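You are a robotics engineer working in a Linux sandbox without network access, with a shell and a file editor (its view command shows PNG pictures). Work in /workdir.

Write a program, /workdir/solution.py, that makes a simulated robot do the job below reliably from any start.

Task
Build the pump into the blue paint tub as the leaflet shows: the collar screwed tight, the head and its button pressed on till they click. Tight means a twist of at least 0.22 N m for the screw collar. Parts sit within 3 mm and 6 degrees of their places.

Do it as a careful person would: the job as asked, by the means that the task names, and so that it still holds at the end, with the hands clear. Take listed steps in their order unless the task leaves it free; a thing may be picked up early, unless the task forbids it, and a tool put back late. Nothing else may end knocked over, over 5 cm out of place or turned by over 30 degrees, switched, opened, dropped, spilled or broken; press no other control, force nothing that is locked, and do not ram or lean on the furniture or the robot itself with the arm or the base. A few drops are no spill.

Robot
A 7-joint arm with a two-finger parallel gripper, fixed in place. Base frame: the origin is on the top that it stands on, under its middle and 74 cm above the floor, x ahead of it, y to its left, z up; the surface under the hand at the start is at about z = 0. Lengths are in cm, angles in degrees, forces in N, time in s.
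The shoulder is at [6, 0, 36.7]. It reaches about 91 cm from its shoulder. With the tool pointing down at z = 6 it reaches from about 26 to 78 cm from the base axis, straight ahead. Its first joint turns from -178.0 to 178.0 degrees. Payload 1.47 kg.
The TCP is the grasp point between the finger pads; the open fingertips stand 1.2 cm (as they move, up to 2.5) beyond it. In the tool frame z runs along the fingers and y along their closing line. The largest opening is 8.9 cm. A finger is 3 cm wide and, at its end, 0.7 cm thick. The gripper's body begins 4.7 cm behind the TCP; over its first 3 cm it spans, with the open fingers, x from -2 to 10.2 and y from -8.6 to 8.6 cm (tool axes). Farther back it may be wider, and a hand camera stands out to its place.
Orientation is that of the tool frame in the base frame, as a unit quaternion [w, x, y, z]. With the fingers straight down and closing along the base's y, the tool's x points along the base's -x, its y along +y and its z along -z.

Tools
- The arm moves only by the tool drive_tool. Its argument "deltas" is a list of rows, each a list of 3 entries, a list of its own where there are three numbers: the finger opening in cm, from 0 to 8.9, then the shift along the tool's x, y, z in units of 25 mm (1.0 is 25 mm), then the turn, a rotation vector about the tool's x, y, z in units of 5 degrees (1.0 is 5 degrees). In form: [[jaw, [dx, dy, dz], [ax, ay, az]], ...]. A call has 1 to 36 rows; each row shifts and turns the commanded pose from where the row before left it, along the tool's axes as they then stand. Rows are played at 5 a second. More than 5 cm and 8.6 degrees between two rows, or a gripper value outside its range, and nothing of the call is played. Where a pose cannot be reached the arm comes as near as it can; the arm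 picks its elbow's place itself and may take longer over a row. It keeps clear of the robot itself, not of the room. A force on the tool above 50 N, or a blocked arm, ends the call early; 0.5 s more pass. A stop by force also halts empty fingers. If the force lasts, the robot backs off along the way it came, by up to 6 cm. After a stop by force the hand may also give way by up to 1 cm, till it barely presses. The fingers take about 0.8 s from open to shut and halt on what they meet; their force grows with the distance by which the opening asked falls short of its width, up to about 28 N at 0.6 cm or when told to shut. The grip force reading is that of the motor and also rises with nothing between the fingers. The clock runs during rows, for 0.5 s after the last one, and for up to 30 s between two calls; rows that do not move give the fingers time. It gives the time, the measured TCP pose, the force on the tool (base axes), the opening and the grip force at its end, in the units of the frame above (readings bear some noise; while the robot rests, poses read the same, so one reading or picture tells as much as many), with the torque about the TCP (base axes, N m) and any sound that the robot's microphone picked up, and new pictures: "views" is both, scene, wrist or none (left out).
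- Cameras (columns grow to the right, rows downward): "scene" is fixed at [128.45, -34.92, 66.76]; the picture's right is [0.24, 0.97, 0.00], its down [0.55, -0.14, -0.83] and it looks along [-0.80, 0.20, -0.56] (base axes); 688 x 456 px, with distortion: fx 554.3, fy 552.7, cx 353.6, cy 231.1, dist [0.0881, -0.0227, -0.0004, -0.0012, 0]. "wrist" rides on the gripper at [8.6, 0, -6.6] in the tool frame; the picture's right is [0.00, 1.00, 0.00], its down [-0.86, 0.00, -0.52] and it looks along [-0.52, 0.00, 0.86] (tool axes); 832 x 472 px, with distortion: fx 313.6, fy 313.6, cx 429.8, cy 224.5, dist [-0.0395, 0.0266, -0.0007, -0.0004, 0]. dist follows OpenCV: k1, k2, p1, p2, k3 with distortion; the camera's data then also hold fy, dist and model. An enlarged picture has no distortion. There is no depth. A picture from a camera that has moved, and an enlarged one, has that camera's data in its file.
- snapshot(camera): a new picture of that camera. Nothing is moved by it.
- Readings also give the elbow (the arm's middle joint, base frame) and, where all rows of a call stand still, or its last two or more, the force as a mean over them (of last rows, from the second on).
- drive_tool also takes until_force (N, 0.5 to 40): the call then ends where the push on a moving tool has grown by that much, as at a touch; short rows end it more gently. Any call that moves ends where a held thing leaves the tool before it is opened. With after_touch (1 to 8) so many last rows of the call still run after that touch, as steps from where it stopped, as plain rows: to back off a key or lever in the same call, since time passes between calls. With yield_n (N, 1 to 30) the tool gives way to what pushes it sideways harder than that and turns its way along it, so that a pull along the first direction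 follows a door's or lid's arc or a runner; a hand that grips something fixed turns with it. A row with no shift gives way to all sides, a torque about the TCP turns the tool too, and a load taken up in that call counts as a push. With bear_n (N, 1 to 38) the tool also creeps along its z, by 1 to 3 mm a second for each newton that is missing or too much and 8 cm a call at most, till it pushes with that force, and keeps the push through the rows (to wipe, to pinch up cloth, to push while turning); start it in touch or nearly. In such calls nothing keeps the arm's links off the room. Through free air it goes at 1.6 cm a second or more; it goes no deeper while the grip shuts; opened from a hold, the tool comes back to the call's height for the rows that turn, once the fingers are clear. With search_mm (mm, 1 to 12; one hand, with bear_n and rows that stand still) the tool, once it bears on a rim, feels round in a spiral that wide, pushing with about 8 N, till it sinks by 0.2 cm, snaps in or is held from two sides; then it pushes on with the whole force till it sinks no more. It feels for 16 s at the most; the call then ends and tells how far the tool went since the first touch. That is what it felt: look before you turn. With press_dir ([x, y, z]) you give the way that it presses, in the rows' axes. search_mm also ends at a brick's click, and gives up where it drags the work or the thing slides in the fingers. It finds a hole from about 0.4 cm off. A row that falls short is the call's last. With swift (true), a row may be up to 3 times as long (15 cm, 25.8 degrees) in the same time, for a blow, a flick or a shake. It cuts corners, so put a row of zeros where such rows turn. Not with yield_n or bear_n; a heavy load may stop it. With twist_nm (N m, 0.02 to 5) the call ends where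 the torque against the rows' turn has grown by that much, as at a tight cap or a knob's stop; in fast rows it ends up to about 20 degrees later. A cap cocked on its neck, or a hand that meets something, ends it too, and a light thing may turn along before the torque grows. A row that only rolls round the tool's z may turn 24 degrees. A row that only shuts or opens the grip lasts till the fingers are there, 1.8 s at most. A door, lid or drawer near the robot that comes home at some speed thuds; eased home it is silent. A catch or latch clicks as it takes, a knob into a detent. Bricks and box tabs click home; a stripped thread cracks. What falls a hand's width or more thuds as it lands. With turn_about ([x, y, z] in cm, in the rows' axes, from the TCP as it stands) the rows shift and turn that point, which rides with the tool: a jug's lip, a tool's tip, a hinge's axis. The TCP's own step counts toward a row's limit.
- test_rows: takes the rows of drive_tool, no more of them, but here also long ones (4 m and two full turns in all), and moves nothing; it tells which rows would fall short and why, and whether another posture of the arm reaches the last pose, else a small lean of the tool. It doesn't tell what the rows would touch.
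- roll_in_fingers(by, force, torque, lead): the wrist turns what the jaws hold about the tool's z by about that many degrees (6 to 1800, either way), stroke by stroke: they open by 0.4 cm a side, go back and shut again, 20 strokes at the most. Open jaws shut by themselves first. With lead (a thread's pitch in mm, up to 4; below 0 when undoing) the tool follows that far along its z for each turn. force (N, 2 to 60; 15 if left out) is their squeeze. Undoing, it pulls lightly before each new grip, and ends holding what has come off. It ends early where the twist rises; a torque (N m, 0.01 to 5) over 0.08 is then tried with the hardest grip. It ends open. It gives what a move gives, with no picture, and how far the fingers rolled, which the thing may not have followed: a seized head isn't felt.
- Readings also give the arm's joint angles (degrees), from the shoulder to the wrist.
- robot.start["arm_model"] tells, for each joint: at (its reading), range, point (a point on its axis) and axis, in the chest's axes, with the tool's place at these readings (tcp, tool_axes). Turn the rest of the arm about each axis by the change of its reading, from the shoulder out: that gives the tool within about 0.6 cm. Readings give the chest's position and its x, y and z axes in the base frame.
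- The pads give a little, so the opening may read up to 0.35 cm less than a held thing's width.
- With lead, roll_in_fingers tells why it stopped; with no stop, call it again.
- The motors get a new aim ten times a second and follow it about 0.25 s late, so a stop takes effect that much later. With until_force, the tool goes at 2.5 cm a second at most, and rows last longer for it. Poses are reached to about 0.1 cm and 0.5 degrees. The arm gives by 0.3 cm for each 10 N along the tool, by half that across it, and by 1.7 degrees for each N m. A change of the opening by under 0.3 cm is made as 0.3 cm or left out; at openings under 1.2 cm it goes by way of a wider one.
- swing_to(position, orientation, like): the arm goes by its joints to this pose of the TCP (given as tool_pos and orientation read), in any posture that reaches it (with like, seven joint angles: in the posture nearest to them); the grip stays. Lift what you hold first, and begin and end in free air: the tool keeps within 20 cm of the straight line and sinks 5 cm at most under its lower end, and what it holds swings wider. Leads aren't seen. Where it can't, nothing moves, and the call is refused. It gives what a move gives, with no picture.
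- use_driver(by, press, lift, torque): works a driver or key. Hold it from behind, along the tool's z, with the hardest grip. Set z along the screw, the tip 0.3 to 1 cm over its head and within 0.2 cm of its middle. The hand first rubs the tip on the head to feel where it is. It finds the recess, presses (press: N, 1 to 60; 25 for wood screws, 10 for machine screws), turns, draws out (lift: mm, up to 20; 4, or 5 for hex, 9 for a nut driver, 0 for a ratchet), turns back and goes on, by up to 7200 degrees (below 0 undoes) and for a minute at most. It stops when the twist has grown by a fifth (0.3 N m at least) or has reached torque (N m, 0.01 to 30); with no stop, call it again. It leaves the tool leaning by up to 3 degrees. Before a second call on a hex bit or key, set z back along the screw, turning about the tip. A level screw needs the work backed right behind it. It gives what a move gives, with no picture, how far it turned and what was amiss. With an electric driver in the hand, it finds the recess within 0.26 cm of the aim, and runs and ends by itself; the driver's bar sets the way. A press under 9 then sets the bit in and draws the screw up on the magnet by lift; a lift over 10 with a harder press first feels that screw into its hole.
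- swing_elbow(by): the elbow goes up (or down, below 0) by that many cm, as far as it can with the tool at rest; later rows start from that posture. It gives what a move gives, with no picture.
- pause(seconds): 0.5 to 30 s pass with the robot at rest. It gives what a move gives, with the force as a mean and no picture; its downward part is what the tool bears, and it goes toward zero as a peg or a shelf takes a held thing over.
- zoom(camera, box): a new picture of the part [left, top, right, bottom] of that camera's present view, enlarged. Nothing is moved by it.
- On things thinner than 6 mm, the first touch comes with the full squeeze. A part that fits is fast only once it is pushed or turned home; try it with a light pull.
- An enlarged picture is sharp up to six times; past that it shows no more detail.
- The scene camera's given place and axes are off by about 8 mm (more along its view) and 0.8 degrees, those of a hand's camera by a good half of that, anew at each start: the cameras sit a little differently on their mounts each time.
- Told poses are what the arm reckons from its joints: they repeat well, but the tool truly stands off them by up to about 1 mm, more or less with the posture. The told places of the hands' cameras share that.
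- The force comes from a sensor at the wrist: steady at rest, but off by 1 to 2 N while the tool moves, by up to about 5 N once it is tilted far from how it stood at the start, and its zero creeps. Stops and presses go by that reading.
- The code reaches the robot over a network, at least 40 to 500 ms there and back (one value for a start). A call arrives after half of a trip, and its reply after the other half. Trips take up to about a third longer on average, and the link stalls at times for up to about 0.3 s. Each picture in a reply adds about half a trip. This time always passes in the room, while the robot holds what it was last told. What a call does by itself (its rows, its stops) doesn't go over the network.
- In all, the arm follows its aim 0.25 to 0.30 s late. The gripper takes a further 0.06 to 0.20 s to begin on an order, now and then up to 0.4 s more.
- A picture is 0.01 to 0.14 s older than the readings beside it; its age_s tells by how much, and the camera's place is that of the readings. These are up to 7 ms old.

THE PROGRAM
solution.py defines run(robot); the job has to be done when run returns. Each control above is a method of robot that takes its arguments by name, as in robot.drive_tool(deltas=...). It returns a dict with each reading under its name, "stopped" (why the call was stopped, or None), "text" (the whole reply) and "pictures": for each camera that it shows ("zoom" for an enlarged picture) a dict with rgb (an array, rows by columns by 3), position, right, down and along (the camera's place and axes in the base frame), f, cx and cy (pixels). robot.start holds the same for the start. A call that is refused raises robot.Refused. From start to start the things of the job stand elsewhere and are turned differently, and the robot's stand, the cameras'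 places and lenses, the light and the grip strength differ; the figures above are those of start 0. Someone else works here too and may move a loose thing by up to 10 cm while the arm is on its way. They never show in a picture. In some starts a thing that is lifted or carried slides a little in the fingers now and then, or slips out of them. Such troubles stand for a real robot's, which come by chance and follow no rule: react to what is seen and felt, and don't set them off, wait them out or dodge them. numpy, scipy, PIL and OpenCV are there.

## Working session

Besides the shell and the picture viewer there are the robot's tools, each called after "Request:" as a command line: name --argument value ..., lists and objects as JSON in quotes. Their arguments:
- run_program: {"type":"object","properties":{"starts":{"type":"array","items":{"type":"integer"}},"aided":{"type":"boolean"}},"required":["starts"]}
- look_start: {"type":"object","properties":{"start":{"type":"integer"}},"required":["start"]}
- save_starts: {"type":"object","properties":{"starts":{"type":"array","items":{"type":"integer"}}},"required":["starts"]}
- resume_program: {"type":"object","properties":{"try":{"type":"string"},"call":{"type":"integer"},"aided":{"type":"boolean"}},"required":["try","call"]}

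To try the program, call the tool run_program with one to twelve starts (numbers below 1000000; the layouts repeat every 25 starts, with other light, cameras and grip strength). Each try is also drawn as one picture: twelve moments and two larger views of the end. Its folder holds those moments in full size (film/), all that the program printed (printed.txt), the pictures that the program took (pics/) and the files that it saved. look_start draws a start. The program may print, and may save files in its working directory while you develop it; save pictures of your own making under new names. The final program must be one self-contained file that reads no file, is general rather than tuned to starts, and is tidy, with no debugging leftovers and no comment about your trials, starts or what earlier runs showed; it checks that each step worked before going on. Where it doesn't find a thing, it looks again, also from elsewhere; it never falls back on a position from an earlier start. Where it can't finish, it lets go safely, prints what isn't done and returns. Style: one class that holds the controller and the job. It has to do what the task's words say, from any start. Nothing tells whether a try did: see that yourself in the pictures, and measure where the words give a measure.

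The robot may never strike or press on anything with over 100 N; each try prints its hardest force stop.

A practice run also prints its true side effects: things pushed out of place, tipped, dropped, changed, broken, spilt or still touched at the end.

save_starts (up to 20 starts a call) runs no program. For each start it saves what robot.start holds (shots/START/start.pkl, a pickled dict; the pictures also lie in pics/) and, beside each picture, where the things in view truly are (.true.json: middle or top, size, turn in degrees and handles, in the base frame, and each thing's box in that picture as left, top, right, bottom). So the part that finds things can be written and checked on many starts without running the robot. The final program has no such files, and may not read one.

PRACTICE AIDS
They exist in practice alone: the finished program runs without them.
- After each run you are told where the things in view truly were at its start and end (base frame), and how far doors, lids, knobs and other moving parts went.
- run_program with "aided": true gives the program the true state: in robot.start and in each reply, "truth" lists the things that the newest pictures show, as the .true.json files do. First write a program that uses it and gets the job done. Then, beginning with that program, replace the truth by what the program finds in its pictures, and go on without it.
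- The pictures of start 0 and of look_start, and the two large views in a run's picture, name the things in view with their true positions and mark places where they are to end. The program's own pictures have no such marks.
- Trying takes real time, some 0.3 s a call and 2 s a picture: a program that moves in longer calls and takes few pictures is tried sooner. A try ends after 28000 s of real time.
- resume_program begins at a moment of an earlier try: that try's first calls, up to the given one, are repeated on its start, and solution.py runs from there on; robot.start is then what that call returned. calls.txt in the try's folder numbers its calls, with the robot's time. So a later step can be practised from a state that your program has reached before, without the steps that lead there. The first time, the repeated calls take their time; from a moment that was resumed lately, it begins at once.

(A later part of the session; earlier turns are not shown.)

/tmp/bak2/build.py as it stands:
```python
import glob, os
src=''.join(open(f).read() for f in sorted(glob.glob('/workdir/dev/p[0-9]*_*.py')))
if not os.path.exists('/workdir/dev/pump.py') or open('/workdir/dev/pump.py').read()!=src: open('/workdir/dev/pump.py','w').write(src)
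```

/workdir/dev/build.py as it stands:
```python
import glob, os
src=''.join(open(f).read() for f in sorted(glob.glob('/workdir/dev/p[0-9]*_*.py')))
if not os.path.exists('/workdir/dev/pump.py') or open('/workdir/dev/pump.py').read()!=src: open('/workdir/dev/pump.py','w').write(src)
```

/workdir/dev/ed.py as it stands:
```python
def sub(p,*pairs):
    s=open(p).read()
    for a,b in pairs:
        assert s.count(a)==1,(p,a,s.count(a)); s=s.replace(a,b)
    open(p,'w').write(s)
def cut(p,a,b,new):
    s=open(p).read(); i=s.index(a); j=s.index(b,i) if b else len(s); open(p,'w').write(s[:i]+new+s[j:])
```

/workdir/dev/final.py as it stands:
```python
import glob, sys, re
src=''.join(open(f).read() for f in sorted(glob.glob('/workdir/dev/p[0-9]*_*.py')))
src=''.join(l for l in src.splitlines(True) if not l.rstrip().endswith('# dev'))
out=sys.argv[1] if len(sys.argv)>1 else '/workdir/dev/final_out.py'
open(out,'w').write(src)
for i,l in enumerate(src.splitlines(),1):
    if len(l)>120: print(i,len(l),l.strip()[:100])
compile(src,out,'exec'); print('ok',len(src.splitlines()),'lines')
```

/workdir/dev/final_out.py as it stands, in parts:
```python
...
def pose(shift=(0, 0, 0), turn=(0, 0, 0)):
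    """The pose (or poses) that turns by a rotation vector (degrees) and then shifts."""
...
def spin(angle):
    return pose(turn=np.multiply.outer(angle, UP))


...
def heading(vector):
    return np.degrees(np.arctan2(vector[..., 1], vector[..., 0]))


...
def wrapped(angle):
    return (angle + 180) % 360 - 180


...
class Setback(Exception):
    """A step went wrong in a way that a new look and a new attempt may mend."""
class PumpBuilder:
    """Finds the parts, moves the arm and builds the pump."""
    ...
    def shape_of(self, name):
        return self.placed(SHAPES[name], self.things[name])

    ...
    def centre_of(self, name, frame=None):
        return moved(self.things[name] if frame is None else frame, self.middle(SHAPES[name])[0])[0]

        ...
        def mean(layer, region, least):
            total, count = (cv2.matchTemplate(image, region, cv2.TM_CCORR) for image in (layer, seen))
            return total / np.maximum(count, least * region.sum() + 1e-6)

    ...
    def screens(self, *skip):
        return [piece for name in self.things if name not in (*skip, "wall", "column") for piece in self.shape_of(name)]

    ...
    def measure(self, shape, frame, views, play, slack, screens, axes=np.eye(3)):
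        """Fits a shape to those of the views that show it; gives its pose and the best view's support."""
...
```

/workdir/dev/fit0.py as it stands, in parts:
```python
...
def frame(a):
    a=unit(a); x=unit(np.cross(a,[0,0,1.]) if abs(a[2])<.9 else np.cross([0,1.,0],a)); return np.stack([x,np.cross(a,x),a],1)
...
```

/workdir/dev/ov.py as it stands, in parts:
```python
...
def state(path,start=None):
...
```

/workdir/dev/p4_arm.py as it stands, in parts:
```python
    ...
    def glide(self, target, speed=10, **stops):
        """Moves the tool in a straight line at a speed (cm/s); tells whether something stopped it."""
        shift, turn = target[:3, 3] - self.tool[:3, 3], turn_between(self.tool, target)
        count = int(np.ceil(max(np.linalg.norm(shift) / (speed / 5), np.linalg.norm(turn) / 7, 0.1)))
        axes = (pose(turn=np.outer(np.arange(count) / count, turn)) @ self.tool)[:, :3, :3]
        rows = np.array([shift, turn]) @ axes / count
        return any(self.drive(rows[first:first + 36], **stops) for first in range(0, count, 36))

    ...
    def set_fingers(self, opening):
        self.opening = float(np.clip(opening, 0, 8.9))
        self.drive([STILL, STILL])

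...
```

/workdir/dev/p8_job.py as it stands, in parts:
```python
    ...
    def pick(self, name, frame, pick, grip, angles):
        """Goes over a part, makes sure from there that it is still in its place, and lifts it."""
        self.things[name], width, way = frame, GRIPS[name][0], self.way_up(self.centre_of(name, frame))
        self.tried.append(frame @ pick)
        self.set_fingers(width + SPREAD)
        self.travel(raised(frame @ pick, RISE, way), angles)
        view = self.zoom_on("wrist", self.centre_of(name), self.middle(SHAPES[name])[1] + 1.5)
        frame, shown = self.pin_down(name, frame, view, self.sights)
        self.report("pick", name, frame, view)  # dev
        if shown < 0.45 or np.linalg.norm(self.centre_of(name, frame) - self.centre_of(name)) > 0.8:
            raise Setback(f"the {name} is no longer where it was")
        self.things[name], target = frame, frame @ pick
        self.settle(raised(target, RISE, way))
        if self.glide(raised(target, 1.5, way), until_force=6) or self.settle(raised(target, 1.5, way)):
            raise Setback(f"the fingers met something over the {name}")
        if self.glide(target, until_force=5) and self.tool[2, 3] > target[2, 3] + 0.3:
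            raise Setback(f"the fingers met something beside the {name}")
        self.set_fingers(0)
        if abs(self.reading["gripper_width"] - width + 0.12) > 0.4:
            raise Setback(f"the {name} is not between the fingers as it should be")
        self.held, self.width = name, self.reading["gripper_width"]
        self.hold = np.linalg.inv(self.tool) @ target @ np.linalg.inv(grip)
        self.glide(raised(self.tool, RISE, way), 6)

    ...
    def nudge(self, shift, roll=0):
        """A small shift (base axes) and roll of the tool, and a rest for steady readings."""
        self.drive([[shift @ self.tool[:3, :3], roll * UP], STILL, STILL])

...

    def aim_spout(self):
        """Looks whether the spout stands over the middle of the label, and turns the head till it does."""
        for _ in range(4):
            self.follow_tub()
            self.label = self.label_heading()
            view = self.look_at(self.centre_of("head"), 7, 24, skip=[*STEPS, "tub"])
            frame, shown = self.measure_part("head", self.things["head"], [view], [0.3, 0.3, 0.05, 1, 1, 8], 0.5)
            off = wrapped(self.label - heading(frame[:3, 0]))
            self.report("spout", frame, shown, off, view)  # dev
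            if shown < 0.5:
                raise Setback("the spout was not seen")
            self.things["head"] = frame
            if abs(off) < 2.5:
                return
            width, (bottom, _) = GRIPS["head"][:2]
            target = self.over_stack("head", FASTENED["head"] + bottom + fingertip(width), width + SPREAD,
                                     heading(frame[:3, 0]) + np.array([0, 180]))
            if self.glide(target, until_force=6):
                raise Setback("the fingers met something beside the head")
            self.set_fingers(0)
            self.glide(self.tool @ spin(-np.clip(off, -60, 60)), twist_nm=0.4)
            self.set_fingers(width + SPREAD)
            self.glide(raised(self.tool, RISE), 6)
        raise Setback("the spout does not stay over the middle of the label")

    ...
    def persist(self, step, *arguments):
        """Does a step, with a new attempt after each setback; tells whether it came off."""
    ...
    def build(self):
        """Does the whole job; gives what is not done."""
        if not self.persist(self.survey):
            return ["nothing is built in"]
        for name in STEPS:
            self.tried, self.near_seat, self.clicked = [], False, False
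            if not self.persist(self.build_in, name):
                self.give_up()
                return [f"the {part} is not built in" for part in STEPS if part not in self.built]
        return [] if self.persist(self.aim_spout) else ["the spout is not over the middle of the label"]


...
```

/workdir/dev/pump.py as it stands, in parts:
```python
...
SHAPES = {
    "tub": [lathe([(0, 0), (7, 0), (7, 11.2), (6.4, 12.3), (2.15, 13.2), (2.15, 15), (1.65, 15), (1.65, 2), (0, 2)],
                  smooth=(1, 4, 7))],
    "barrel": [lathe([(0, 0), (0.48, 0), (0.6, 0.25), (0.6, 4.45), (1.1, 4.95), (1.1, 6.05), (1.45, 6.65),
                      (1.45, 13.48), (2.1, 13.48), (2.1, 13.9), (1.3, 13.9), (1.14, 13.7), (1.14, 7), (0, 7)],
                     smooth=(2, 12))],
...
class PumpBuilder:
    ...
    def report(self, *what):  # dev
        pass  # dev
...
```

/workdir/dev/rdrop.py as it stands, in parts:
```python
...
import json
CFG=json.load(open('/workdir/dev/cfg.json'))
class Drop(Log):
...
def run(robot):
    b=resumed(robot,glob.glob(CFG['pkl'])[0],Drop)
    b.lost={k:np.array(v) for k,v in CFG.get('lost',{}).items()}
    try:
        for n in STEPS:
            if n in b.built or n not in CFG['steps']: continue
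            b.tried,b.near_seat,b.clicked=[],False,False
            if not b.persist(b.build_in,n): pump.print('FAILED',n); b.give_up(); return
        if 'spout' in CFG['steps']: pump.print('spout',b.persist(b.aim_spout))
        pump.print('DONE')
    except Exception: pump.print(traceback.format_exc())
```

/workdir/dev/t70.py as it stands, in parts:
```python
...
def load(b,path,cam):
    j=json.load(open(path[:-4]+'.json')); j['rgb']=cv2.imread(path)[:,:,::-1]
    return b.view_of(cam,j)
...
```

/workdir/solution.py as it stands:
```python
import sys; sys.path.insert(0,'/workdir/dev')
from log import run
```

Request:
run_program --starts '[136,137,138,139,140,141,142,143]' --aided true

```text
start 136: the program ran to its end; ended at 844 s after 587 calls; force stops 0; side effects: none; picture: runs/056_start136/film.png
truly, at the start (base frame, cm): blue paint tub middle [62.2, -8.8, 7.5], turned 44.0 degrees; pump barrel middle [28.0, 6.3, 1.5], turned -27.0 degrees; valve ball middle [47.0, 27.7, 0.7], turned 27.0 degrees; pump spring middle [56.8, -23.6, 2.0], turned -52.0 degrees; pump piston middle [32.4, -13.6, 4.3], turned -92.0 degrees; guide bush middle [72.7, -40.2, 1.0], turned -64.0 degrees; lock sleeve middle [47.5, -9.9, 1.3], turned -15.0 degrees; screw collar middle [45.5, 1.5, 1.5], turned 54.0 degrees; pump head middle [76.3, -25.2, 5.6], turned 34.0 degrees; blue button middle [42.1, 21.7, 0.9], turned -35.0 degrees; leaflet middle [70.1, 10.9, 13.3], turned -45.0 degrees; well rack middle [38.2, 5.7, 2.4], turned -45.0 degrees; cordless table lamp middle [70.7, 63.6, 28.0], turned 135.0 degrees
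truly, at the end (base frame, cm): blue paint tub middle [62.1, -8.8, 7.5], turned 36.0 degrees; lock sleeve middle [62.1, -8.8, 17.9], turned -45.0 degrees; screw collar middle [62.1, -8.8, 15.1], turned 141.0 degrees; pump head middle [64.0, -11.3, 21.4], turned 38.0 degrees; blue button middle [62.0, -8.8, 23.4], turned -153.0 degrees; leaflet middle [70.1, 10.9, 13.3], turned -45.0 degrees; peg rack middle [67.9, -27.0, 2.7], turned -57.0 degrees; well rack middle [38.2, 5.7, 2.4], turned -45.0 degrees
[586|843|1394|v60] DONE

start 137: the program ran to its end; ended at 747 s after 564 calls; force stops 0; side effects: none; picture: runs/056_start137/film.png
truly, at the start (base frame, cm): blue paint tub middle [57.8, -6.6, 7.5], turned 137.0 degrees; pump barrel middle [36.4, -8.9, 1.5], turned -21.0 degrees; valve ball middle [27.0, 4.5, 0.7], turned 54.0 degrees; pump spring middle [40.5, -34.3, 2.0], turned -152.0 degrees; pump piston middle [46.1, 0.5, 4.3], turned -133.0 degrees; guide bush middle [78.9, -28.0, 1.0], turned 165.0 degrees; lock sleeve middle [82.4, -21.4, 1.3], turned -22.0 degrees; screw collar middle [45.2, -16.4, 1.5], turned -127.0 degrees; pump head middle [73.4, -15.7, 5.6], turned 49.0 degrees; blue button middle [24.3, -4.9, 0.9], turned 30.0 degrees; well rack middle [38.2, 5.7, 2.4], turned -45.0 degrees
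truly, at the end (base frame, cm): blue paint tub middle [57.8, -6.6, 7.5], turned 131.0 degrees; lock sleeve middle [57.8, -6.7, 17.9], turned -83.0 degrees; screw collar middle [57.8, -6.6, 15.1], turned -10.0 degrees; pump head middle [60.2, -4.7, 21.3], turned 130.0 degrees; blue button middle [57.8, -6.7, 23.4], turned 150.0 degrees; leaflet middle [78.4, 2.6, 13.3], turned -45.0 degrees; well rack middle [38.2, 5.7, 2.4], turned -45.0 degrees; peg rack middle [65.8, -19.8, 2.7], turned -41.0 degrees
[563|747|1201|v62] DONE

start 138: the program ran to its end; ended at 746 s after 560 calls; force stops 0; side effects: none; picture: runs/056_start138/film.png
truly, at the start (base frame, cm): blue paint tub middle [44.8, 18.5, 7.5], turned -7.0 degrees; pump barrel middle [57.5, 24.3, 1.5], turned -178.0 degrees; valve ball middle [57.9, 8.0, 0.7], turned 94.0 degrees; pump spring middle [49.9, -1.5, 2.0], turned 83.0 degrees; pump piston middle [31.1, 19.2, 5.1], turned 98.0 degrees; guide bush middle [53.0, -9.9, 1.0], turned 10.0 degrees; lock sleeve middle [75.2, -0.3, 1.3], turned -23.0 degrees; screw collar middle [26.7, 26.8, 1.5], turned 152.0 degrees; pump head middle [72.5, 25.9, 5.6], turned 85.0 degrees; blue button middle [17.8, 11.9, 0.9], turned 73.0 degrees; well rack middle [28.8, 10.0, 2.4], turned 1.0 degrees
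truly, at the end (base frame, cm): blue paint tub middle [44.7, 18.5, 7.5], turned -12.0 degrees; lock sleeve middle [44.8, 18.4, 17.9], turned -67.0 degrees; screw collar middle [44.7, 18.5, 15.1], turned -130.0 degrees; pump head middle [44.2, 15.4, 21.3], turned -10.0 degrees; blue button middle [44.8, 18.4, 23.4], turned -151.0 degrees; well rack middle [28.8, 10.0, 2.4], turned 1.0 degrees; leaflet middle [48.0, 42.7, 13.3], turned 0.0 degrees
[560|746|1171|v60] DONE

start 139: the program ran to its end; ended at 842 s after 568 calls; force stops 0; side effects: none; picture: runs/056_start139/film.png
truly, at the start (base frame, cm): blue paint tub middle [37.8, 16.4, 7.5], turned 61.0 degrees; pump barrel middle [55.0, 25.1, 1.5], turned -149.0 degrees; valve ball middle [30.3, 30.3, 0.7], turned 177.0 degrees; pump spring middle [73.3, 17.5, 2.0], turned 169.0 degrees; pump piston middle [50.4, 11.3, 4.3], turned 90.0 degrees; guide bush middle [44.7, 32.9, 1.0], turned 26.0 degrees; lock sleeve middle [43.3, 2.7, 1.3], turned -13.0 degrees; screw collar middle [13.1, 31.8, 1.5], turned -58.0 degrees; pump head middle [69.6, 26.7, 5.6], turned 85.0 degrees; blue button middle [38.8, 30.6, 0.9], turned 18.0 degrees; leaflet middle [43.0, 47.7, 13.3], turned 0.0 degrees; well rack middle [23.0, 21.0, 2.4], turned 0.0 degrees
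truly, at the end (base frame, cm): blue paint tub middle [37.7, 16.4, 7.5], turned 59.0 degrees; lock sleeve middle [37.7, 16.5, 17.9], turned -44.0 degrees; screw collar middle [37.7, 16.4, 15.1], turned -9.0 degrees; pump head middle [40.3, 14.9, 21.3], turned 59.0 degrees; blue button middle [37.6, 16.5, 23.4], turned -60.0 degrees; well rack middle [23.0, 21.0, 2.4], turned 0.0 degrees; leaflet middle [43.0, 47.7, 13.3], turned 0.0 degrees
[567|842|1299|v61] DONE

start 140: the program ran to its end; ended at 840 s after 612 calls; force stops 0; side effects: none; picture: runs/056_start140/film.png
truly, at the start (base frame, cm): blue paint tub middle [50.3, -15.6, 7.5], turned -52.0 degrees; pump barrel middle [34.6, -7.0, 1.7], turned -134.0 degrees; valve ball middle [40.9, 2.7, 1.5], turned -168.0 degrees; pump spring middle [41.2, -5.0, 2.0], turned 54.0 degrees; pump piston middle [26.3, 9.0, 4.3], turned -161.0 degrees; guide bush middle [62.0, -10.3, 1.0], turned -165.0 degrees; lock sleeve middle [67.4, -33.6, 1.3], turned -45.0 degrees; screw collar middle [50.2, 4.1, 1.5], turned 31.0 degrees; pump head middle [74.4, -20.8, 5.6], turned 48.0 degrees; blue button middle [34.3, 13.4, 0.9], turned -43.0 degrees; well rack middle [37.6, 4.3, 2.4], turned -48.0 degrees; peg rack middle [66.7, -24.6, 2.7], turned -42.0 degrees; leaflet middle [72.3, 6.6, 13.3], turned -49.0 degrees
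truly, at the end (base frame, cm): blue paint tub middle [50.3, -15.6, 7.5], turned -57.0 degrees; lock sleeve middle [50.2, -15.6, 17.9], turned -91.0 degrees; screw collar middle [50.3, -15.6, 15.1], turned 124.0 degrees; pump head middle [47.7, -17.4, 21.3], turned -54.0 degrees; blue button middle [50.2, -15.7, 23.4], turned -164.0 degrees; well rack middle [37.6, 4.3, 2.4], turned -48.0 degrees; peg rack middle [66.7, -24.7, 2.7], turned -43.0 degrees
[611|840|1314|v66] DONE

start 141: the program ran to its end; ended at 1077 s after 580 calls; force stops 0; side effects: none; picture: runs/056_start141/film.png
truly, at the start (base frame, cm): blue paint tub middle [48.0, 30.9, 7.5], turned -152.0 degrees; pump barrel middle [2.0, 34.1, 1.5], turned -67.0 degrees; valve ball middle [34.7, 14.1, 0.7], turned -78.0 degrees; pump spring middle [50.3, 10.3, 2.0], turned 99.0 degrees; pump piston middle [21.8, 22.5, 5.1], turned 135.0 degrees; guide bush middle [73.6, 22.4, 1.0], turned 93.0 degrees; lock sleeve middle [65.9, 11.5, 1.3], turned -179.0 degrees; screw collar middle [42.6, 12.4, 1.5], turned -96.0 degrees; pump head middle [66.2, 34.0, 5.6], turned 90.0 degrees; blue button middle [7.2, 27.7, 0.9], turned 45.0 degrees
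truly, at the end (base frame, cm): blue paint tub middle [48.1, 30.8, 7.5], turned -153.0 degrees; lock sleeve middle [48.1, 30.9, 17.9], turned 75.0 degrees; screw collar middle [48.1, 30.8, 15.1], turned 34.0 degrees; pump head middle [46.7, 33.7, 21.3], turned -153.0 degrees; blue button middle [48.1, 30.9, 23.4], turned 90.0 degrees; leaflet middle [42.7, 52.5, 13.3], turned 0.0 degrees; well rack middle [24.7, 26.1, 2.4], turned 3.0 degrees; peg rack middle [63.0, 25.9, 2.7], turned 0.0 degrees
[579|1076|1641|v61] DONE

start 142: the program ran to its end; ended at 898 s after 639 calls; force stops 0; side effects: none; picture: runs/056_start142/film.png
truly, at the start (base frame, cm): blue paint tub middle [44.8, 8.4, 7.5], turned -89.0 degrees; pump barrel middle [23.5, 11.1, 1.5], turned -93.0 degrees; valve ball middle [38.8, 37.0, 0.7], turned 2.0 degrees; pump spring middle [53.8, 29.5, 2.0], turned 174.0 degrees; pump piston middle [24.5, 23.3, 5.1], turned 78.0 degrees; guide bush middle [45.7, 28.6, 1.0], turned 106.0 degrees; lock sleeve middle [41.9, 21.4, 1.3], turned -24.0 degrees; screw collar middle [13.9, 41.2, 1.5], turned 133.0 degrees; pump head middle [71.2, 34.5, 5.6], turned 102.0 degrees; blue button middle [32.0, 26.2, 0.9], turned -157.0 degrees; leaflet middle [51.8, 51.7, 13.3], turned 3.0 degrees; well rack middle [23.4, 27.8, 2.4], turned 4.0 degrees
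truly, at the end (base frame, cm): blue paint tub middle [44.7, 8.4, 7.5], turned -96.0 degrees; lock sleeve middle [44.7, 8.4, 17.9], turned -54.0 degrees; screw collar middle [44.7, 8.4, 15.1], turned -138.0 degrees; pump head middle [41.6, 8.7, 21.3], turned -95.0 degrees; blue button middle [44.8, 8.4, 23.4], turned 159.0 degrees
[429|649|869|v47] setback: the sleeve is not between the fingers as it should be
[638|898|1368|v68] DONE

start 143: the program ran to its end; ended at 870 s after 576 calls; force stops 0; side effects: none; picture: runs/056_start143/film.png
truly, at the start (base frame, cm): blue paint tub middle [41.8, 29.7, 7.5], turned -5.0 degrees; pump barrel middle [30.9, 42.9, 1.5], turned 62.0 degrees; pump spring middle [55.0, 20.6, 2.0], turned -86.0 degrees; pump piston middle [13.3, 51.2, 4.3], turned 79.0 degrees; guide bush middle [55.4, 32.5, 1.0], turned -163.0 degrees; lock sleeve middle [78.3, 14.5, 1.3], turned 145.0 degrees; screw collar middle [43.6, 7.6, 1.5], turned 159.0 degrees; pump head middle [67.3, 41.3, 5.6], turned 111.0 degrees; blue button middle [37.2, 17.7, 0.9], turned -54.0 degrees
truly, at the end (base frame, cm): blue paint tub middle [41.8, 29.7, 7.5], turned -11.0 degrees; lock sleeve middle [41.9, 29.7, 17.9], turned 117.0 degrees; screw collar middle [41.8, 29.7, 15.1], turned -63.0 degrees; pump head middle [41.3, 26.6, 21.3], turned -11.0 degrees; blue button middle [41.9, 29.7, 23.4], turned 171.0 degrees; well rack middle [23.0, 31.0, 2.4], turned 0.0 degrees
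[142|223|298|v18] setback: the spring is no longer where it was
[576|870|1373|v65] DONE
```

```bash
cd /workdir && cat dev/chk.py && python dev/chk.py 056 | cut -c1-200
```

```text
"""Summary of a batch of logged runs: troubles and end state."""
import sys,glob,re,pickle,numpy as np
for d in sorted(glob.glob('/workdir/runs/%s_*'%sys.argv[1])):
    L=open(d+'/log.txt').read().splitlines(); print('==',d.split('_')[-1])
    for l in L:
        if re.search(r'!!|MOVED|NOWAY|STOPPED [sd]|NOT SEATED|SHOVE|CUTOFF|MISSING',l) or re.search(r'spout sup',l) and abs(float(l.split('off ')[1].split()[0]))>2.5: print('  ',l.strip()[:130])
== start136
   [586|843|1394|v60] !! DONE
== start137
   [563|747|1201|v62] !! DONE
== start138
   [560|746|1171|v60] !! DONE
== start139
   [544|811|1264|v59] spout sup 0.80 off -2.7 err [-0.    0.04  0.02] lean 2/0 yaw 0.2
   [567|842|1299|v61] !! DONE
== start140
   [611|840|1314|v66] !! DONE
== start141
   [579|1076|1641|v61] !! DONE
== start142
   [429|649|869|v47] !! setback: the sleeve is not between the fingers as it should be
   [638|898|1368|v68] !! DONE
== start143
   [142|223|298|v18] !! setback: the spring is no longer where it was
   [576|870|1373|v65] !! DONE
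```

```bash
cd /workdir && python dev/final.py && cp dev/final_out.py solution.py && cmp solution.py dev/final_v7.py && grep -n "dev\b\|report\|open(\|import " solution.py | head -20; python -m pyflakes solution.py 2>/dev/null | head; awk 'length>120' solution.py | wc -l
```

```text
ok 1946 lines
6:import contextlib
7:import functools
8:import itertools
10:import cv2
11:import numpy as np
12:from scipy.spatial.transform import Rotation
0
```

Request:
run_program --starts '[144,145,146,147,148,149,150,151]'

```text
start 144: the program ran to its end; ended at 789 s after 555 calls; force stops 0; side effects: none; picture: runs/057_start144/film.png
truly, at the start (base frame, cm): blue paint tub middle [44.1, 20.7, 7.5], turned 148.0 degrees; pump barrel middle [43.3, -3.1, 1.5], turned -177.0 degrees; valve ball middle [19.7, 28.7, 0.7], turned -36.0 degrees; pump spring middle [73.5, 39.0, 2.0], turned -143.0 degrees; pump piston middle [59.5, 23.2, 4.3], turned 91.0 degrees; guide bush middle [75.4, 16.4, 1.0], turned 10.0 degrees; lock sleeve middle [58.5, 18.9, 1.3], turned -26.0 degrees; screw collar middle [17.4, 16.0, 1.5], turned 140.0 degrees; pump head middle [70.3, 24.5, 5.6], turned 90.0 degrees; blue button middle [9.2, 27.0, 0.9], turned -61.0 degrees; well rack middle [28.0, 16.0, 2.4], turned 0.0 degrees; leaflet middle [48.0, 42.7, 13.3], turned 0.0 degrees; peg rack middle [67.0, 16.5, 2.7], turned 0.0 degrees
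truly, at the end (base frame, cm): blue paint tub middle [44.0, 20.7, 7.5], turned 148.0 degrees; lock sleeve middle [44.0, 20.7, 17.9], turned -73.0 degrees; screw collar middle [44.0, 20.7, 15.1], turned 103.0 degrees; pump head middle [45.6, 23.4, 21.3], turned 148.0 degrees; blue button middle [44.0, 20.7, 23.4], turned 165.0 degrees; leaflet middle [48.0, 42.7, 13.3], turned 0.0 degrees; well rack middle [28.0, 16.0, 2.4], turned 0.0 degrees
The pump is built in.

start 145: the program ran to its end; ended at 1010 s after 605 calls; force stops 0; side effects: none; picture: runs/057_start145/film.png
truly, at the start (base frame, cm): blue paint tub middle [50.0, 7.3, 7.5], turned -145.0 degrees; pump barrel middle [68.2, 14.1, 1.5], turned 61.0 degrees; valve ball middle [57.8, 35.4, 0.7], turned 176.0 degrees; pump spring middle [58.7, -4.0, 2.0], turned 31.0 degrees; pump piston middle [55.7, 20.1, 4.3], turned -11.0 degrees; guide bush middle [43.2, 19.3, 1.0], turned 159.0 degrees; lock sleeve middle [31.5, -14.2, 1.3], turned -24.0 degrees; screw collar middle [49.6, 37.0, 1.5], turned 40.0 degrees; pump head middle [45.0, -15.7, 5.6], turned -43.0 degrees; blue button middle [84.8, 22.1, 0.9], turned 72.0 degrees; peg rack middle [41.4, -7.9, 2.7], turned -133.0 degrees
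truly, at the end (base frame, cm): blue paint tub middle [49.9, 7.3, 7.5], turned -152.0 degrees; lock sleeve middle [49.9, 7.2, 17.9], turned 68.0 degrees; screw collar middle [49.9, 7.3, 15.1], turned -139.0 degrees; pump head middle [48.5, 10.1, 21.3], turned -154.0 degrees; blue button middle [49.9, 7.2, 23.4], turned 176.0 degrees; peg rack middle [41.4, -7.9, 2.7], turned -133.0 degrees; leaflet middle [74.0, -7.5, 13.3], turned -135.0 degrees
The pump is built in.

start 146: the program ran to its end; ended at 829 s after 590 calls; force stops 0; side effects: none; picture: runs/057_start146/film.png
truly, at the start (base frame, cm): blue paint tub middle [42.0, 20.6, 7.5], turned -73.0 degrees; pump barrel middle [56.8, 43.9, 1.5], turned -85.0 degrees; valve ball middle [15.1, 29.1, 0.7], turned 49.0 degrees; pump spring middle [55.4, 26.5, 2.0], turned -44.0 degrees; pump piston middle [56.0, 33.2, 4.3], turned -35.0 degrees; guide bush middle [74.0, 3.9, 1.0], turned -169.0 degrees; lock sleeve middle [52.9, 38.6, 1.3], turned 76.0 degrees; screw collar middle [20.5, 48.6, 1.5], turned 55.0 degrees; pump head middle [71.7, 42.7, 5.6], turned 90.0 degrees; blue button middle [45.7, 42.3, 0.9], turned 59.0 degrees; well rack middle [28.0, 31.0, 2.4], turned 0.0 degrees
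truly, at the end (base frame, cm): blue paint tub middle [42.0, 20.6, 7.5], turned -77.0 degrees; lock sleeve middle [42.0, 20.7, 17.9], turned 59.0 degrees; screw collar middle [42.0, 20.6, 15.1], turned 139.0 degrees; pump head middle [39.0, 20.0, 21.3], turned -77.0 degrees; blue button middle [42.1, 20.7, 23.4], turned 29.0 degrees; well rack middle [28.0, 31.0, 2.4], turned 0.0 degrees
The pump is built in.

start 147: the program ran to its end; ended at 880 s after 603 calls; force stops 0; side effects: none; picture: runs/057_start147/film.png
truly, at the start (base frame, cm): blue paint tub middle [43.0, 35.2, 7.5], turned 66.0 degrees; pump barrel middle [23.4, 27.9, 2.3], turned -55.0 degrees; valve ball middle [35.2, 19.3, 0.7], turned -86.0 degrees; pump spring middle [44.7, 20.0, 2.0], turned -20.0 degrees; pump piston middle [42.3, 11.0, 4.3], turned 146.0 degrees; guide bush middle [62.5, 32.3, 1.4], turned 93.0 degrees; lock sleeve middle [73.8, 31.5, 1.3], turned 99.0 degrees; screw collar middle [9.0, 42.2, 1.5], turned 82.0 degrees; pump head middle [65.1, 26.8, 5.6], turned 93.0 degrees; blue button middle [13.3, 34.5, 0.9], turned -7.0 degrees; peg rack middle [62.3, 18.6, 2.7], turned 3.0 degrees
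truly, at the end (base frame, cm): blue paint tub middle [42.8, 35.1, 7.5], turned 59.0 degrees; lock sleeve middle [42.9, 35.1, 17.9], turned 46.0 degrees; screw collar middle [42.8, 35.1, 15.1], turned 126.0 degrees; pump head middle [45.5, 33.5, 21.3], turned 60.0 degrees; blue button middle [42.8, 35.1, 23.4], turned -110.0 degrees; leaflet middle [39.1, 56.8, 13.3], turned 0.0 degrees; well rack middle [23.0, 31.0, 2.4], turned 0.0 degrees; peg rack middle [62.3, 18.7, 2.7], turned 3.0 degrees
The pump is built in.

start 148: the program ran to its end; ended at 820 s after 605 calls; force stops 0; side effects: none; picture: runs/057_start148/film.png
truly, at the start (base frame, cm): blue paint tub middle [43.3, 24.7, 7.5], turned 119.0 degrees; pump barrel middle [58.2, 41.5, 1.5], turned -120.0 degrees; valve ball middle [54.4, 4.9, 0.7], turned 16.0 degrees; pump spring middle [23.6, -4.1, 2.0], turned -63.0 degrees; pump piston middle [72.7, 12.6, 4.3], turned -80.0 degrees; guide bush middle [26.0, -14.7, 1.0], turned 50.0 degrees; lock sleeve middle [29.8, 17.0, 1.3], turned -84.0 degrees; screw collar middle [80.2, 29.7, 1.5], turned -105.0 degrees; pump head middle [48.0, -14.5, 5.6], turned -45.0 degrees; blue button middle [51.8, 13.1, 0.9], turned -55.0 degrees
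truly, at the end (base frame, cm): blue paint tub middle [43.2, 24.5, 7.5], turned 114.0 degrees; lock sleeve middle [43.3, 24.5, 17.9], turned -100.0 degrees; screw collar middle [43.2, 24.5, 15.1], turned 71.0 degrees; pump head middle [46.3, 25.7, 21.3], turned 113.0 degrees; blue button middle [43.5, 24.5, 23.4], turned 4.0 degrees
setback: the bush is not between the fingers as it should be
The pump is built in.

start 149: the program ran to its end; ended at 908 s after 642 calls; force stops 0; side effects: none; picture: runs/057_start149/film.png
truly, at the start (base frame, cm): blue paint tub middle [42.4, -14.0, 7.5], turned 64.0 degrees; pump barrel middle [29.8, 6.0, 1.8], turned -76.0 degrees; valve ball middle [65.8, -7.4, 0.7], turned 105.0 degrees; pump spring middle [52.2, -23.7, 2.0], turned 129.0 degrees; pump piston middle [58.5, -19.4, 4.3], turned -3.0 degrees; guide bush middle [65.2, -17.6, 1.4], turned -91.0 degrees; lock sleeve middle [59.2, -41.0, 1.3], turned 101.0 degrees; screw collar middle [18.7, 16.4, 1.5], turned -166.0 degrees; pump head middle [76.3, -16.9, 5.6], turned 57.0 degrees; blue button middle [51.9, -2.8, 0.9], turned 4.0 degrees
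truly, at the end (base frame, cm): blue paint tub middle [42.4, -14.0, 7.5], turned 63.0 degrees; lock sleeve middle [42.3, -14.0, 17.9], turned 69.0 degrees; screw collar middle [42.4, -14.0, 15.1], turned 78.0 degrees; pump head middle [45.1, -15.4, 21.3], turned 65.0 degrees; blue button middle [42.2, -14.1, 23.4], turned -71.0 degrees; well rack middle [38.2, 5.7, 2.4], turned -45.0 degrees
setback: the barrel slipped in the fingers or out of them
The pump is built in.

start 150: the program ran to its end; ended at 983 s after 565 calls; force stops 0; side effects: none; picture: runs/057_start150/film.png
truly, at the start (base frame, cm): blue paint tub middle [40.7, -32.8, 7.5], turned -64.0 degrees; pump barrel middle [60.8, -30.5, 1.9], turned 139.0 degrees; valve ball middle [76.6, -27.6, 0.7], turned -174.0 degrees; pump spring middle [34.3, 1.8, 1.0], turned 162.0 degrees; pump piston middle [39.6, -50.4, 4.3], turned -101.0 degrees; guide bush middle [48.3, -11.6, 1.0], turned -126.0 degrees; lock sleeve middle [39.3, 4.3, 1.3], turned -55.0 degrees; screw collar middle [58.2, -23.1, 1.5], turned -138.0 degrees; pump head middle [22.8, -18.1, 5.6], turned -107.0 degrees; blue button middle [58.9, -52.4, 0.9], turned -86.0 degrees; leaflet middle [15.8, -37.1, 13.3], turned 137.0 degrees
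truly, at the end (base frame, cm): blue paint tub middle [40.6, -32.7, 7.5], turned -73.0 degrees; lock sleeve middle [40.6, -32.6, 17.9], turned -72.0 degrees; screw collar middle [40.6, -32.7, 15.1], turned 56.0 degrees; pump head middle [37.6, -33.6, 21.3], turned -72.0 degrees; blue button middle [40.6, -32.7, 23.4], turned -86.0 degrees; leaflet middle [15.8, -37.1, 13.3], turned 137.0 degrees; peg rack middle [28.2, -11.5, 2.7], turned 163.0 degrees; well rack middle [53.8, -41.0, 2.4], turned 135.0 degrees
The pump is built in.

start 151: the program ran to its end; ended at 789 s after 578 calls; force stops 0; side effects: none; picture: runs/057_start151/film.png
truly, at the start (base frame, cm): blue paint tub middle [51.9, 22.8, 7.5], turned 56.0 degrees; pump barrel middle [28.4, 46.8, 1.5], turned 85.0 degrees; valve ball middle [19.4, 25.3, 0.7], turned -131.0 degrees; pump spring middle [83.7, 28.6, 2.0], turned 119.0 degrees; pump piston middle [34.3, 15.5, 4.3], turned -106.0 degrees; guide bush middle [51.8, 41.9, 1.0], turned 155.0 degrees; lock sleeve middle [74.2, 9.3, 1.3], turned -153.0 degrees; screw collar middle [16.7, 48.5, 1.5], turned -4.0 degrees; pump head middle [74.3, 33.2, 5.6], turned 85.0 degrees; blue button middle [18.0, 31.8, 0.9], turned 52.0 degrees; well rack middle [28.0, 31.0, 2.4], turned 0.0 degrees; leaflet middle [48.0, 57.7, 13.3], turned 0.0 degrees
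truly, at the end (base frame, cm): blue paint tub middle [51.9, 22.8, 7.5], turned 50.0 degrees; lock sleeve middle [52.0, 22.7, 17.9], turned 151.0 degrees; screw collar middle [51.9, 22.8, 15.1], turned 147.0 degrees; pump head middle [54.4, 20.7, 21.3], turned 50.0 degrees; blue button middle [52.0, 22.7, 23.4], turned -67.0 degrees; well rack middle [28.0, 31.0, 2.4], turned 0.0 degrees; peg rack middle [70.5, 25.4, 2.7], turned -5.0 degrees
setback: the collar is no longer where it was
The pump is built in.
```

View /workdir/runs/057_start149/film.png

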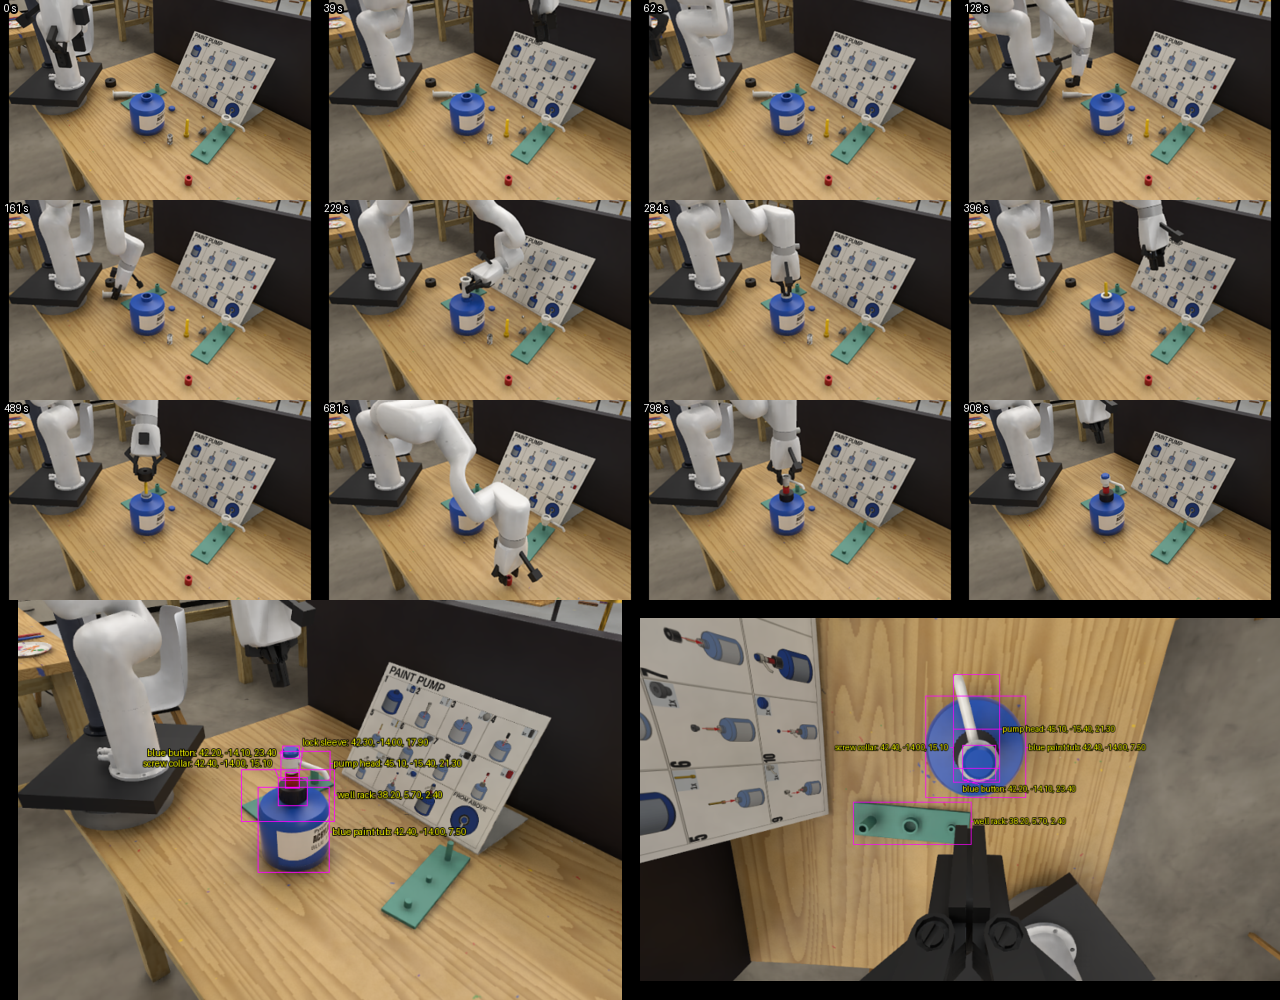

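```bash
cd /workdir; ls runs/057_start149 runs/057_start149/film | head -40; cat > dev/t79.py <<'EOF'
import glob,pickle,numpy as np,sys
sys.path.insert(0,'/workdir/dev')
R=[]
for d in sorted(glob.glob('/workdir/runs/0[3-9]*')):
    f=sorted(glob.glob(d+'/v*_spout.pkl'))
    if not f: continue
    T=pickle.load(open(f[-1],'rb'))['truth']
    if 'button' not in T: continue
    c=lambda n:np.array(T[n]['centre'][:2])
    y=np.radians(T['head']['yaw']-90); h=c('head')-3.15*np.array([np.cos(y),np.sin(y)])
    t=c('tub')
    r=[np.hypot(*(x-t)) for x in (c('collar'),c('sleeve'),h,c('button'))]+[np.hypot(*(c('button')-h)),T['head']['tilt'],T['button']['tilt']]
    R.append(r)
    if max(r[:4])>.24: print(d[-12:],np.round(r,2))
R=np.array(R); print(len(R)); print(np.percentile(R,[50,75,90,100],axis=0).round(2))
print(T['button'])
EOF
python dev/t79.py
```

```text
runs/057_start149:
calls.txt
film
film.png
pics
printed.txt
solution.py

runs/057_start149/film:
00_0s.png
01_39s.png
02_62s.png
03_128s.png
04_161s.png
05_229s.png
06_284s.png
07_396s.png
08_489s.png
09_681s.png
10_798s.png
11_908s.png
047_start109 [0.   0.22 0.27 0.36 0.09 1.   1.  ]
52
[[0.   0.1  0.12 0.1  0.06 0.   0.  ]
 [0.   0.14 0.16 0.14 0.08 1.   1.  ]
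 [0.   0.19 0.21 0.19 0.1  1.   1.  ]
 [0.   0.22 0.27 0.36 0.16 2.   2.  ]]
{'name': 'blue button', 'centre': [41.9, 29.7, 23.4], 'size': [3.0, 3.0, 1.7], 'yaw': 171.0, 'tilt': 1, 'foot_top_z': [22.5, 24.3]}
```

```bash
cd /workdir && cat > dev/t80.py <<'EOF'
from ov import *
PumpBuilder.report=lambda *a:0
R=[]
for d in sorted(glob.glob('/workdir/runs/0[3-9]*')):
    f=sorted(glob.glob(d+'/v*_spout.pkl'))
    if not f: continue
    b,V,T=state(f[-1])
    if 'button' not in T: continue
    c=lambda n:np.array(T[n]['centre'][:2])
    y=T['head']['yaw']-90; o=c('button')-c('tub'); Rm=spin(-y)[:2,:2]
    sc=b.screens('collar','tub','button')
    bt,s1=b.measure(SHAPES['button'],b.things['button'],V,[.3,.3,.02,1,1,0],.5,b.screens('button'))
    st,s2=b.measure([*b.shape_of('tub'),*b.shape_of('collar')],pose(),V,[.5,.5,0,0,0,0],.5,b.screens('tub','collar'))
    e=b.centre_of('button',bt)[:2]-(st@b.things['collar'])[:2,3]
    e2=b.centre_of('button',bt)[:2]-(st@b.things['tub'])[:2,3]
    R.append(np.r_[Rm@o,e-o,e2-o]); 
    if np.hypot(*o)>.15: print(d[-12:],'spout-frame',Rm@o,'true',o,'seen',e,e2,'%.2f %.2f'%(s1,s2),len(f))
R=np.array(R); print(len(R),R.mean(0),R.std(0))
EOF
cd dev && OMP_NUM_THREADS=1 python t80.py
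```

```text
/030_start75 spout-frame [0.22 0.  ] true [-0.2 -0.1] seen [-0.15 -0.12] [-0.15 -0.06] 0.85 0.63 2
/031_start93 spout-frame [0.18 0.13] true [ 0.1 -0.2] seen [ 0.16 -0.11] [ 0.04 -0.15] 0.94 0.76 1
/040_start49 spout-frame [0.22 0.04] true [ 0.2 -0.1] seen [ 0.1  -0.04] [ 0.09 -0.07] 0.87 0.84 2
047_start109 spout-frame [0.36 0.03] true [0.2 0.3] seen [0.13 0.22] [0.13 0.24] 0.90 0.84 1
053_start132 spout-frame [0.2  0.04] true [0.2 0. ] seen [ 0.2  -0.04] [0.19 0.01] 0.96 0.79 1
055_start129 spout-frame [0.19 0.04] true [ 0.  -0.2] seen [ 0.01 -0.26] [-0.04 -0.15] 0.95 0.63 1
52 [ 0.03 -0.01  0.03  0.01 -0.01  0.  ] [0.11 0.06 0.08 0.1  0.05 0.05]
```

```bash
cd /workdir && cat > dev/t80.py <<'EOF'
from ov import *
PumpBuilder.report=lambda *a:0
R=[]
for d in sorted(glob.glob('/workdir/runs/0[3-9]*')):
    f=sorted(glob.glob(d+'/v*_spout.pkl'))
    if not f: continue
    b,V,T=state(f[-1])
    if 'button' not in T: continue
    c=lambda n:np.array(T[n]['centre'][:2])
    o=c('button')-c('tub')
    r=[b.measure(SHAPES[n],b.things[n],V,[.4,.4,0,0,0,0],.5,b.screens(n)) for n in('tub','button')]
    e=(b.centre_of('button',r[1][0])-r[0][0][:3,3])[:2]
    R.append(np.r_[e-o,r[0][1],r[1][1],np.hypot(*e)]); 
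    if np.hypot(*o)>.15 or np.hypot(*e)>.16: print(d[-12:],'true',o,'seen',e,'%.2f %.2f'%(r[0][1],r[1][1]),len(f))
R=np.array(R); print(len(R),R.mean(0),R.std(0),R.min(0),R.max(0))
EOF
cd dev && OMP_NUM_THREADS=1 python t80.py; grep -n "== button\|seated button\|label\|spout" ../runs/047_start109/log.txt | tail -6; ls ../runs/047_start109/*.pkl | tail -4; grep -n "def glide" -A28 p4_arm.py; grep -n "def settle" -A12 p4_arm.py
```

```text
/030_start75 true [-0.2 -0.1] seen [-0.15 -0.06] 0.82 0.85 2
/031_start93 true [ 0.1 -0.2] seen [ 0.05 -0.15] 0.93 0.92 1
/040_start49 true [ 0.2 -0.1] seen [ 0.09 -0.07] 0.91 0.87 2
047_start108 true [ 0.1 -0.1] seen [ 0.14 -0.09] 0.91 0.91 1
047_start109 true [0.2 0.3] seen [0.13 0.24] 0.92 0.88 1
053_start132 true [0.2 0. ] seen [0.2 0. ] 0.93 0.96 1
055_start129 true [ 0.  -0.2] seen [-0.04 -0.16] 0.92 0.95 1
52 [-0.01 -0.    0.91  0.86  0.11] [0.05 0.05 0.04 0.05 0.04] [-0.11 -0.17  0.82  0.76  0.02] [0.09 0.09 0.97 0.96 0.28]
123:[457|669|914|v55] label 52.0 err 0.0
138:[524|751|1147|v62] == button 262 236
149:[571|804|1230|v67] seated button 0.94/0.95 [ 0.06  0.18 22.72] err [ 0.01  0.06 -0.03] lean 1/1
151: 26.60/28[606|846|1358|v68] seated button 0.80/0.94 [ 0.21  0.22 22.61] err [ 0.07 -0.01  0.06] lean 1/1
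153:[615|856|1369|v69] label 52.0 err 0.0
154:[618|861|1373|v69] spout sup 0.89 off -0.5 err [ 0.03  0.02 -0.01] lean 2/1 yaw 0.5
../runs/047_start109/v066_held_button.pkl
../runs/047_start109/v067_seat_button.pkl
../runs/047_start109/v068_seat_button.pkl
../runs/047_start109/v069_spout.pkl
117:    def glide(self, target, speed=10, **stops):
118-        """Moves the tool in a straight line at a speed (cm/s); tells whether something stopped it."""
119-        shift, turn = target[:3, 3] - self.tool[:3, 3], turn_between(self.tool, target)
120-        count = int(np.ceil(max(np.linalg.norm(shift) / (speed / 5), np.linalg.norm(turn) / 7, 0.1)))
121-        axes = (pose(turn=np.outer(np.arange(count) / count, turn)) @ self.tool)[:, :3, :3]
122-        rows = np.array([shift, turn]) @ axes / count
123-        return any(self.drive(rows[first:first + 36], **stops) for first in range(0, count, 36))
124-
125-    def settle(self, target):
126-        """Moves the tool to a pose and takes up what is left; tells whether something stopped it."""
127-        for _ in range(3):
128-            off = np.linalg.norm(target[:3, 3] - self.tool[:3, 3]), np.linalg.norm(turn_between(self.tool, target))
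129-            if off[0] < 0.04 and off[1] < 0.3:
130-                break
131-            if self.glide(target):
132-                return True
133-        return False
134-
135-    def set_fingers(self, opening):
136-        self.opening = float(np.clip(opening, 0, 8.9))
137-        self.drive([STILL, STILL])
138-
139-    def ways_out(self, angles):
140-        """Ways from a posture into free air, as lists of postures: none, up, back, aside, and with the arm drawn in."""
141-        def lifted(start, by):
142-            return start + by * np.array([0, -1, 0, 0, 0, np.cos(np.radians(start[4])), 0])
143-
144-        tool = self.chain(angles[None])[0][0]
145-        shifts = np.vstack([10 * UP, -12 * tool[:3, 2], 5 * level(np.arange(0, 360, 45.0)) + 4 * UP])
125:    def settle(self, target):
126-        """Moves the tool to a pose and takes up what is left; tells whether something stopped it."""
127-        for _ in range(3):
128-            off = np.linalg.norm(target[:3, 3] - self.tool[:3, 3]), np.linalg.norm(turn_between(self.tool, target))
129-            if off[0] < 0.04 and off[1] < 0.3:
130-                break
131-            if self.glide(target):
132-                return True
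133-        return False
134-
135-    def set_fingers(self, opening):
136-        self.opening = float(np.clip(opening, 0, 8.9))
137-        self.drive([STILL, STILL])
```

```bash
cd /workdir && python - <<'EOF'
import sys,json; sys.path.insert(0,'dev')
from ed import *
p='/workdir/dev/p8_job.py'
sub(p,
('''        """Looks whether the spout stands over the middle of the label, and turns the head till it does."""
        for _ in range(4):
''','''        """Looks whether the head is on the tub's axis with its spout over the middle of the label, and sets it so."""
        for leeway in (0.2, 0.22, 0.25, 0.28):
'''),
('''            off = wrapped(self.label - heading(frame[:3, 0]))
            self.report("spout", frame, shown, off, view)  # dev
''','''            tub, button = (self.measure(SHAPES[name], self.things[name], [view], [0.4, 0.4, 0, 0, 0, 0], 0.5,
                                        self.screens(name))[0] for name in ("tub", "button"))
            off, aside = wrapped(self.label - heading(frame[:3, 0])), (button - tub)[:3, 3] * [1, 1, 0]
            self.report("spout", frame, shown, off, view)  # dev
            self.report("aside", aside)  # dev
'''),
('if abs(off) < 2.5:','if abs(off) < 2.5 and np.linalg.norm(aside) < leeway:'),
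('''            self.set_fingers(0)
            self.glide(self.tool @ spin(''','''            self.set_fingers(0)
            self.nudge(-aside.clip(-0.3, 0.3))
            self.glide(self.tool @ spin('''),
('raise Setback("the spout does not stay over the middle of the label")','raise Setback("the head does not stay as it is set")'),
('def aim_spout(self)','def align_head(self)'),
('''        return [] if self.persist(self.aim_spout) else ["the spout is not over the middle of the label"]''',
 '''        return [] if self.persist(self.align_head) else ["the head is not lined up with the tub and its label"]'''))
sub('/workdir/dev/rdrop.py',('b.aim_spout','b.align_head'))
json.dump(dict(pkl='/workdir/runs/047_start109/v069_spout.pkl',steps=['spout'],jobs={}),open('dev/cfg.json','w'))
EOF
grep -n aim_spout dev/*.py | grep -v final_ | head; tail -3 runs/047_start109/calls.txt; grep -n "def drive" -A22 dev/p4_arm.py; printf "import sys; sys.path.insert(0,'/workdir/dev')\nfrom rdrop import run\n" > solution.py
```

```text
dev/pump.py:1817:    def aim_spout(self):
dev/pump.py:1959:        return [] if self.persist(self.aim_spout) else ["the spout is not over the middle of the label"]
616 859.3 s swing_to
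617 860.7 s pause
618 860.9 s zoom
106:    def drive(self, rows, **stops):
107-        """Plays rows of (shift, turn) in the tool's axes; tells whether something stopped them."""
108-        deltas = [[self.opening, (shift / 2.5).tolist(), (turn / 5).tolist()] for shift, turn in np.array(rows, float)]
109-        self.note(self.robot.drive_tool(deltas=deltas, **stops))
110-        self.check_hold()
111-        return bool(self.reading["stopped"])
112-
113-    def check_hold(self):
114-        if self.held and abs(self.reading["gripper_width"] - self.width) > 0.4:
115-            raise Setback(f"the {self.held} slipped in the fingers or out of them")
116-
117-    def glide(self, target, speed=10, **stops):
118-        """Moves the tool in a straight line at a speed (cm/s); tells whether something stopped it."""
119-        shift, turn = target[:3, 3] - self.tool[:3, 3], turn_between(self.tool, target)
120-        count = int(np.ceil(max(np.linalg.norm(shift) / (speed / 5), np.linalg.norm(turn) / 7, 0.1)))
121-        axes = (pose(turn=np.outer(np.arange(count) / count, turn)) @ self.tool)[:, :3, :3]
122-        rows = np.array([shift, turn]) @ axes / count
123-        return any(self.drive(rows[first:first + 36], **stops) for first in range(0, count, 36))
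124-
125-    def settle(self, target):
126-        """Moves the tool to a pose and takes up what is left; tells whether something stopped it."""
127-        for _ in range(3):
128-            off = np.linalg.norm(target[:3, 3] - self.tool[:3, 3]), np.linalg.norm(turn_between(self.tool, target))
```

Request:
resume_program --try "047_start109" --call 615 --aided true

```text
start 109: the program ran to its end; ended at 910 s after 36 calls; force stops 0; side effects: none; picture: runs/058_start109/film.png
truly, at the start (base frame, cm): blue paint tub middle [41.6, 36.3, 7.5], turned 149.0 degrees; pump barrel middle [39.0, 14.2, 1.5], turned 176.0 degrees; valve ball middle [39.9, 22.4, 0.7], turned 171.0 degrees; pump spring middle [56.4, 31.4, 2.0], turned -19.0 degrees; pump piston middle [12.2, 45.4, 4.3], turned 16.0 degrees; guide bush middle [75.1, 31.0, 1.0], turned -169.0 degrees; lock sleeve middle [85.6, 14.7, 1.3], turned -59.0 degrees; screw collar middle [31.3, 17.6, 1.5], turned -92.0 degrees; pump head middle [67.3, 39.3, 5.6], turned 94.0 degrees; blue button middle [7.9, 40.2, 0.9], turned 50.0 degrees; well rack middle [23.0, 31.0, 2.4], turned 0.0 degrees; leaflet middle [43.0, 57.7, 13.3], turned 0.0 degrees; peg rack middle [64.6, 31.1, 2.7], turned 4.0 degrees
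truly, at the end (base frame, cm): blue paint tub middle [41.6, 36.4, 7.5], turned 145.0 degrees; lock sleeve middle [41.6, 36.4, 17.9], turned -103.0 degrees; screw collar middle [41.6, 36.4, 15.1], turned 18.0 degrees; pump head middle [43.3, 39.0, 21.3], turned 145.0 degrees; blue button middle [41.5, 36.4, 23.5], turned -66.0 degrees; leaflet middle [43.0, 57.7, 13.3], turned 0.0 degrees; well rack middle [23.0, 31.0, 2.4], turned 0.0 degrees
[36|910|62|v3] spout True
[36|910|62|v3] DONE
```

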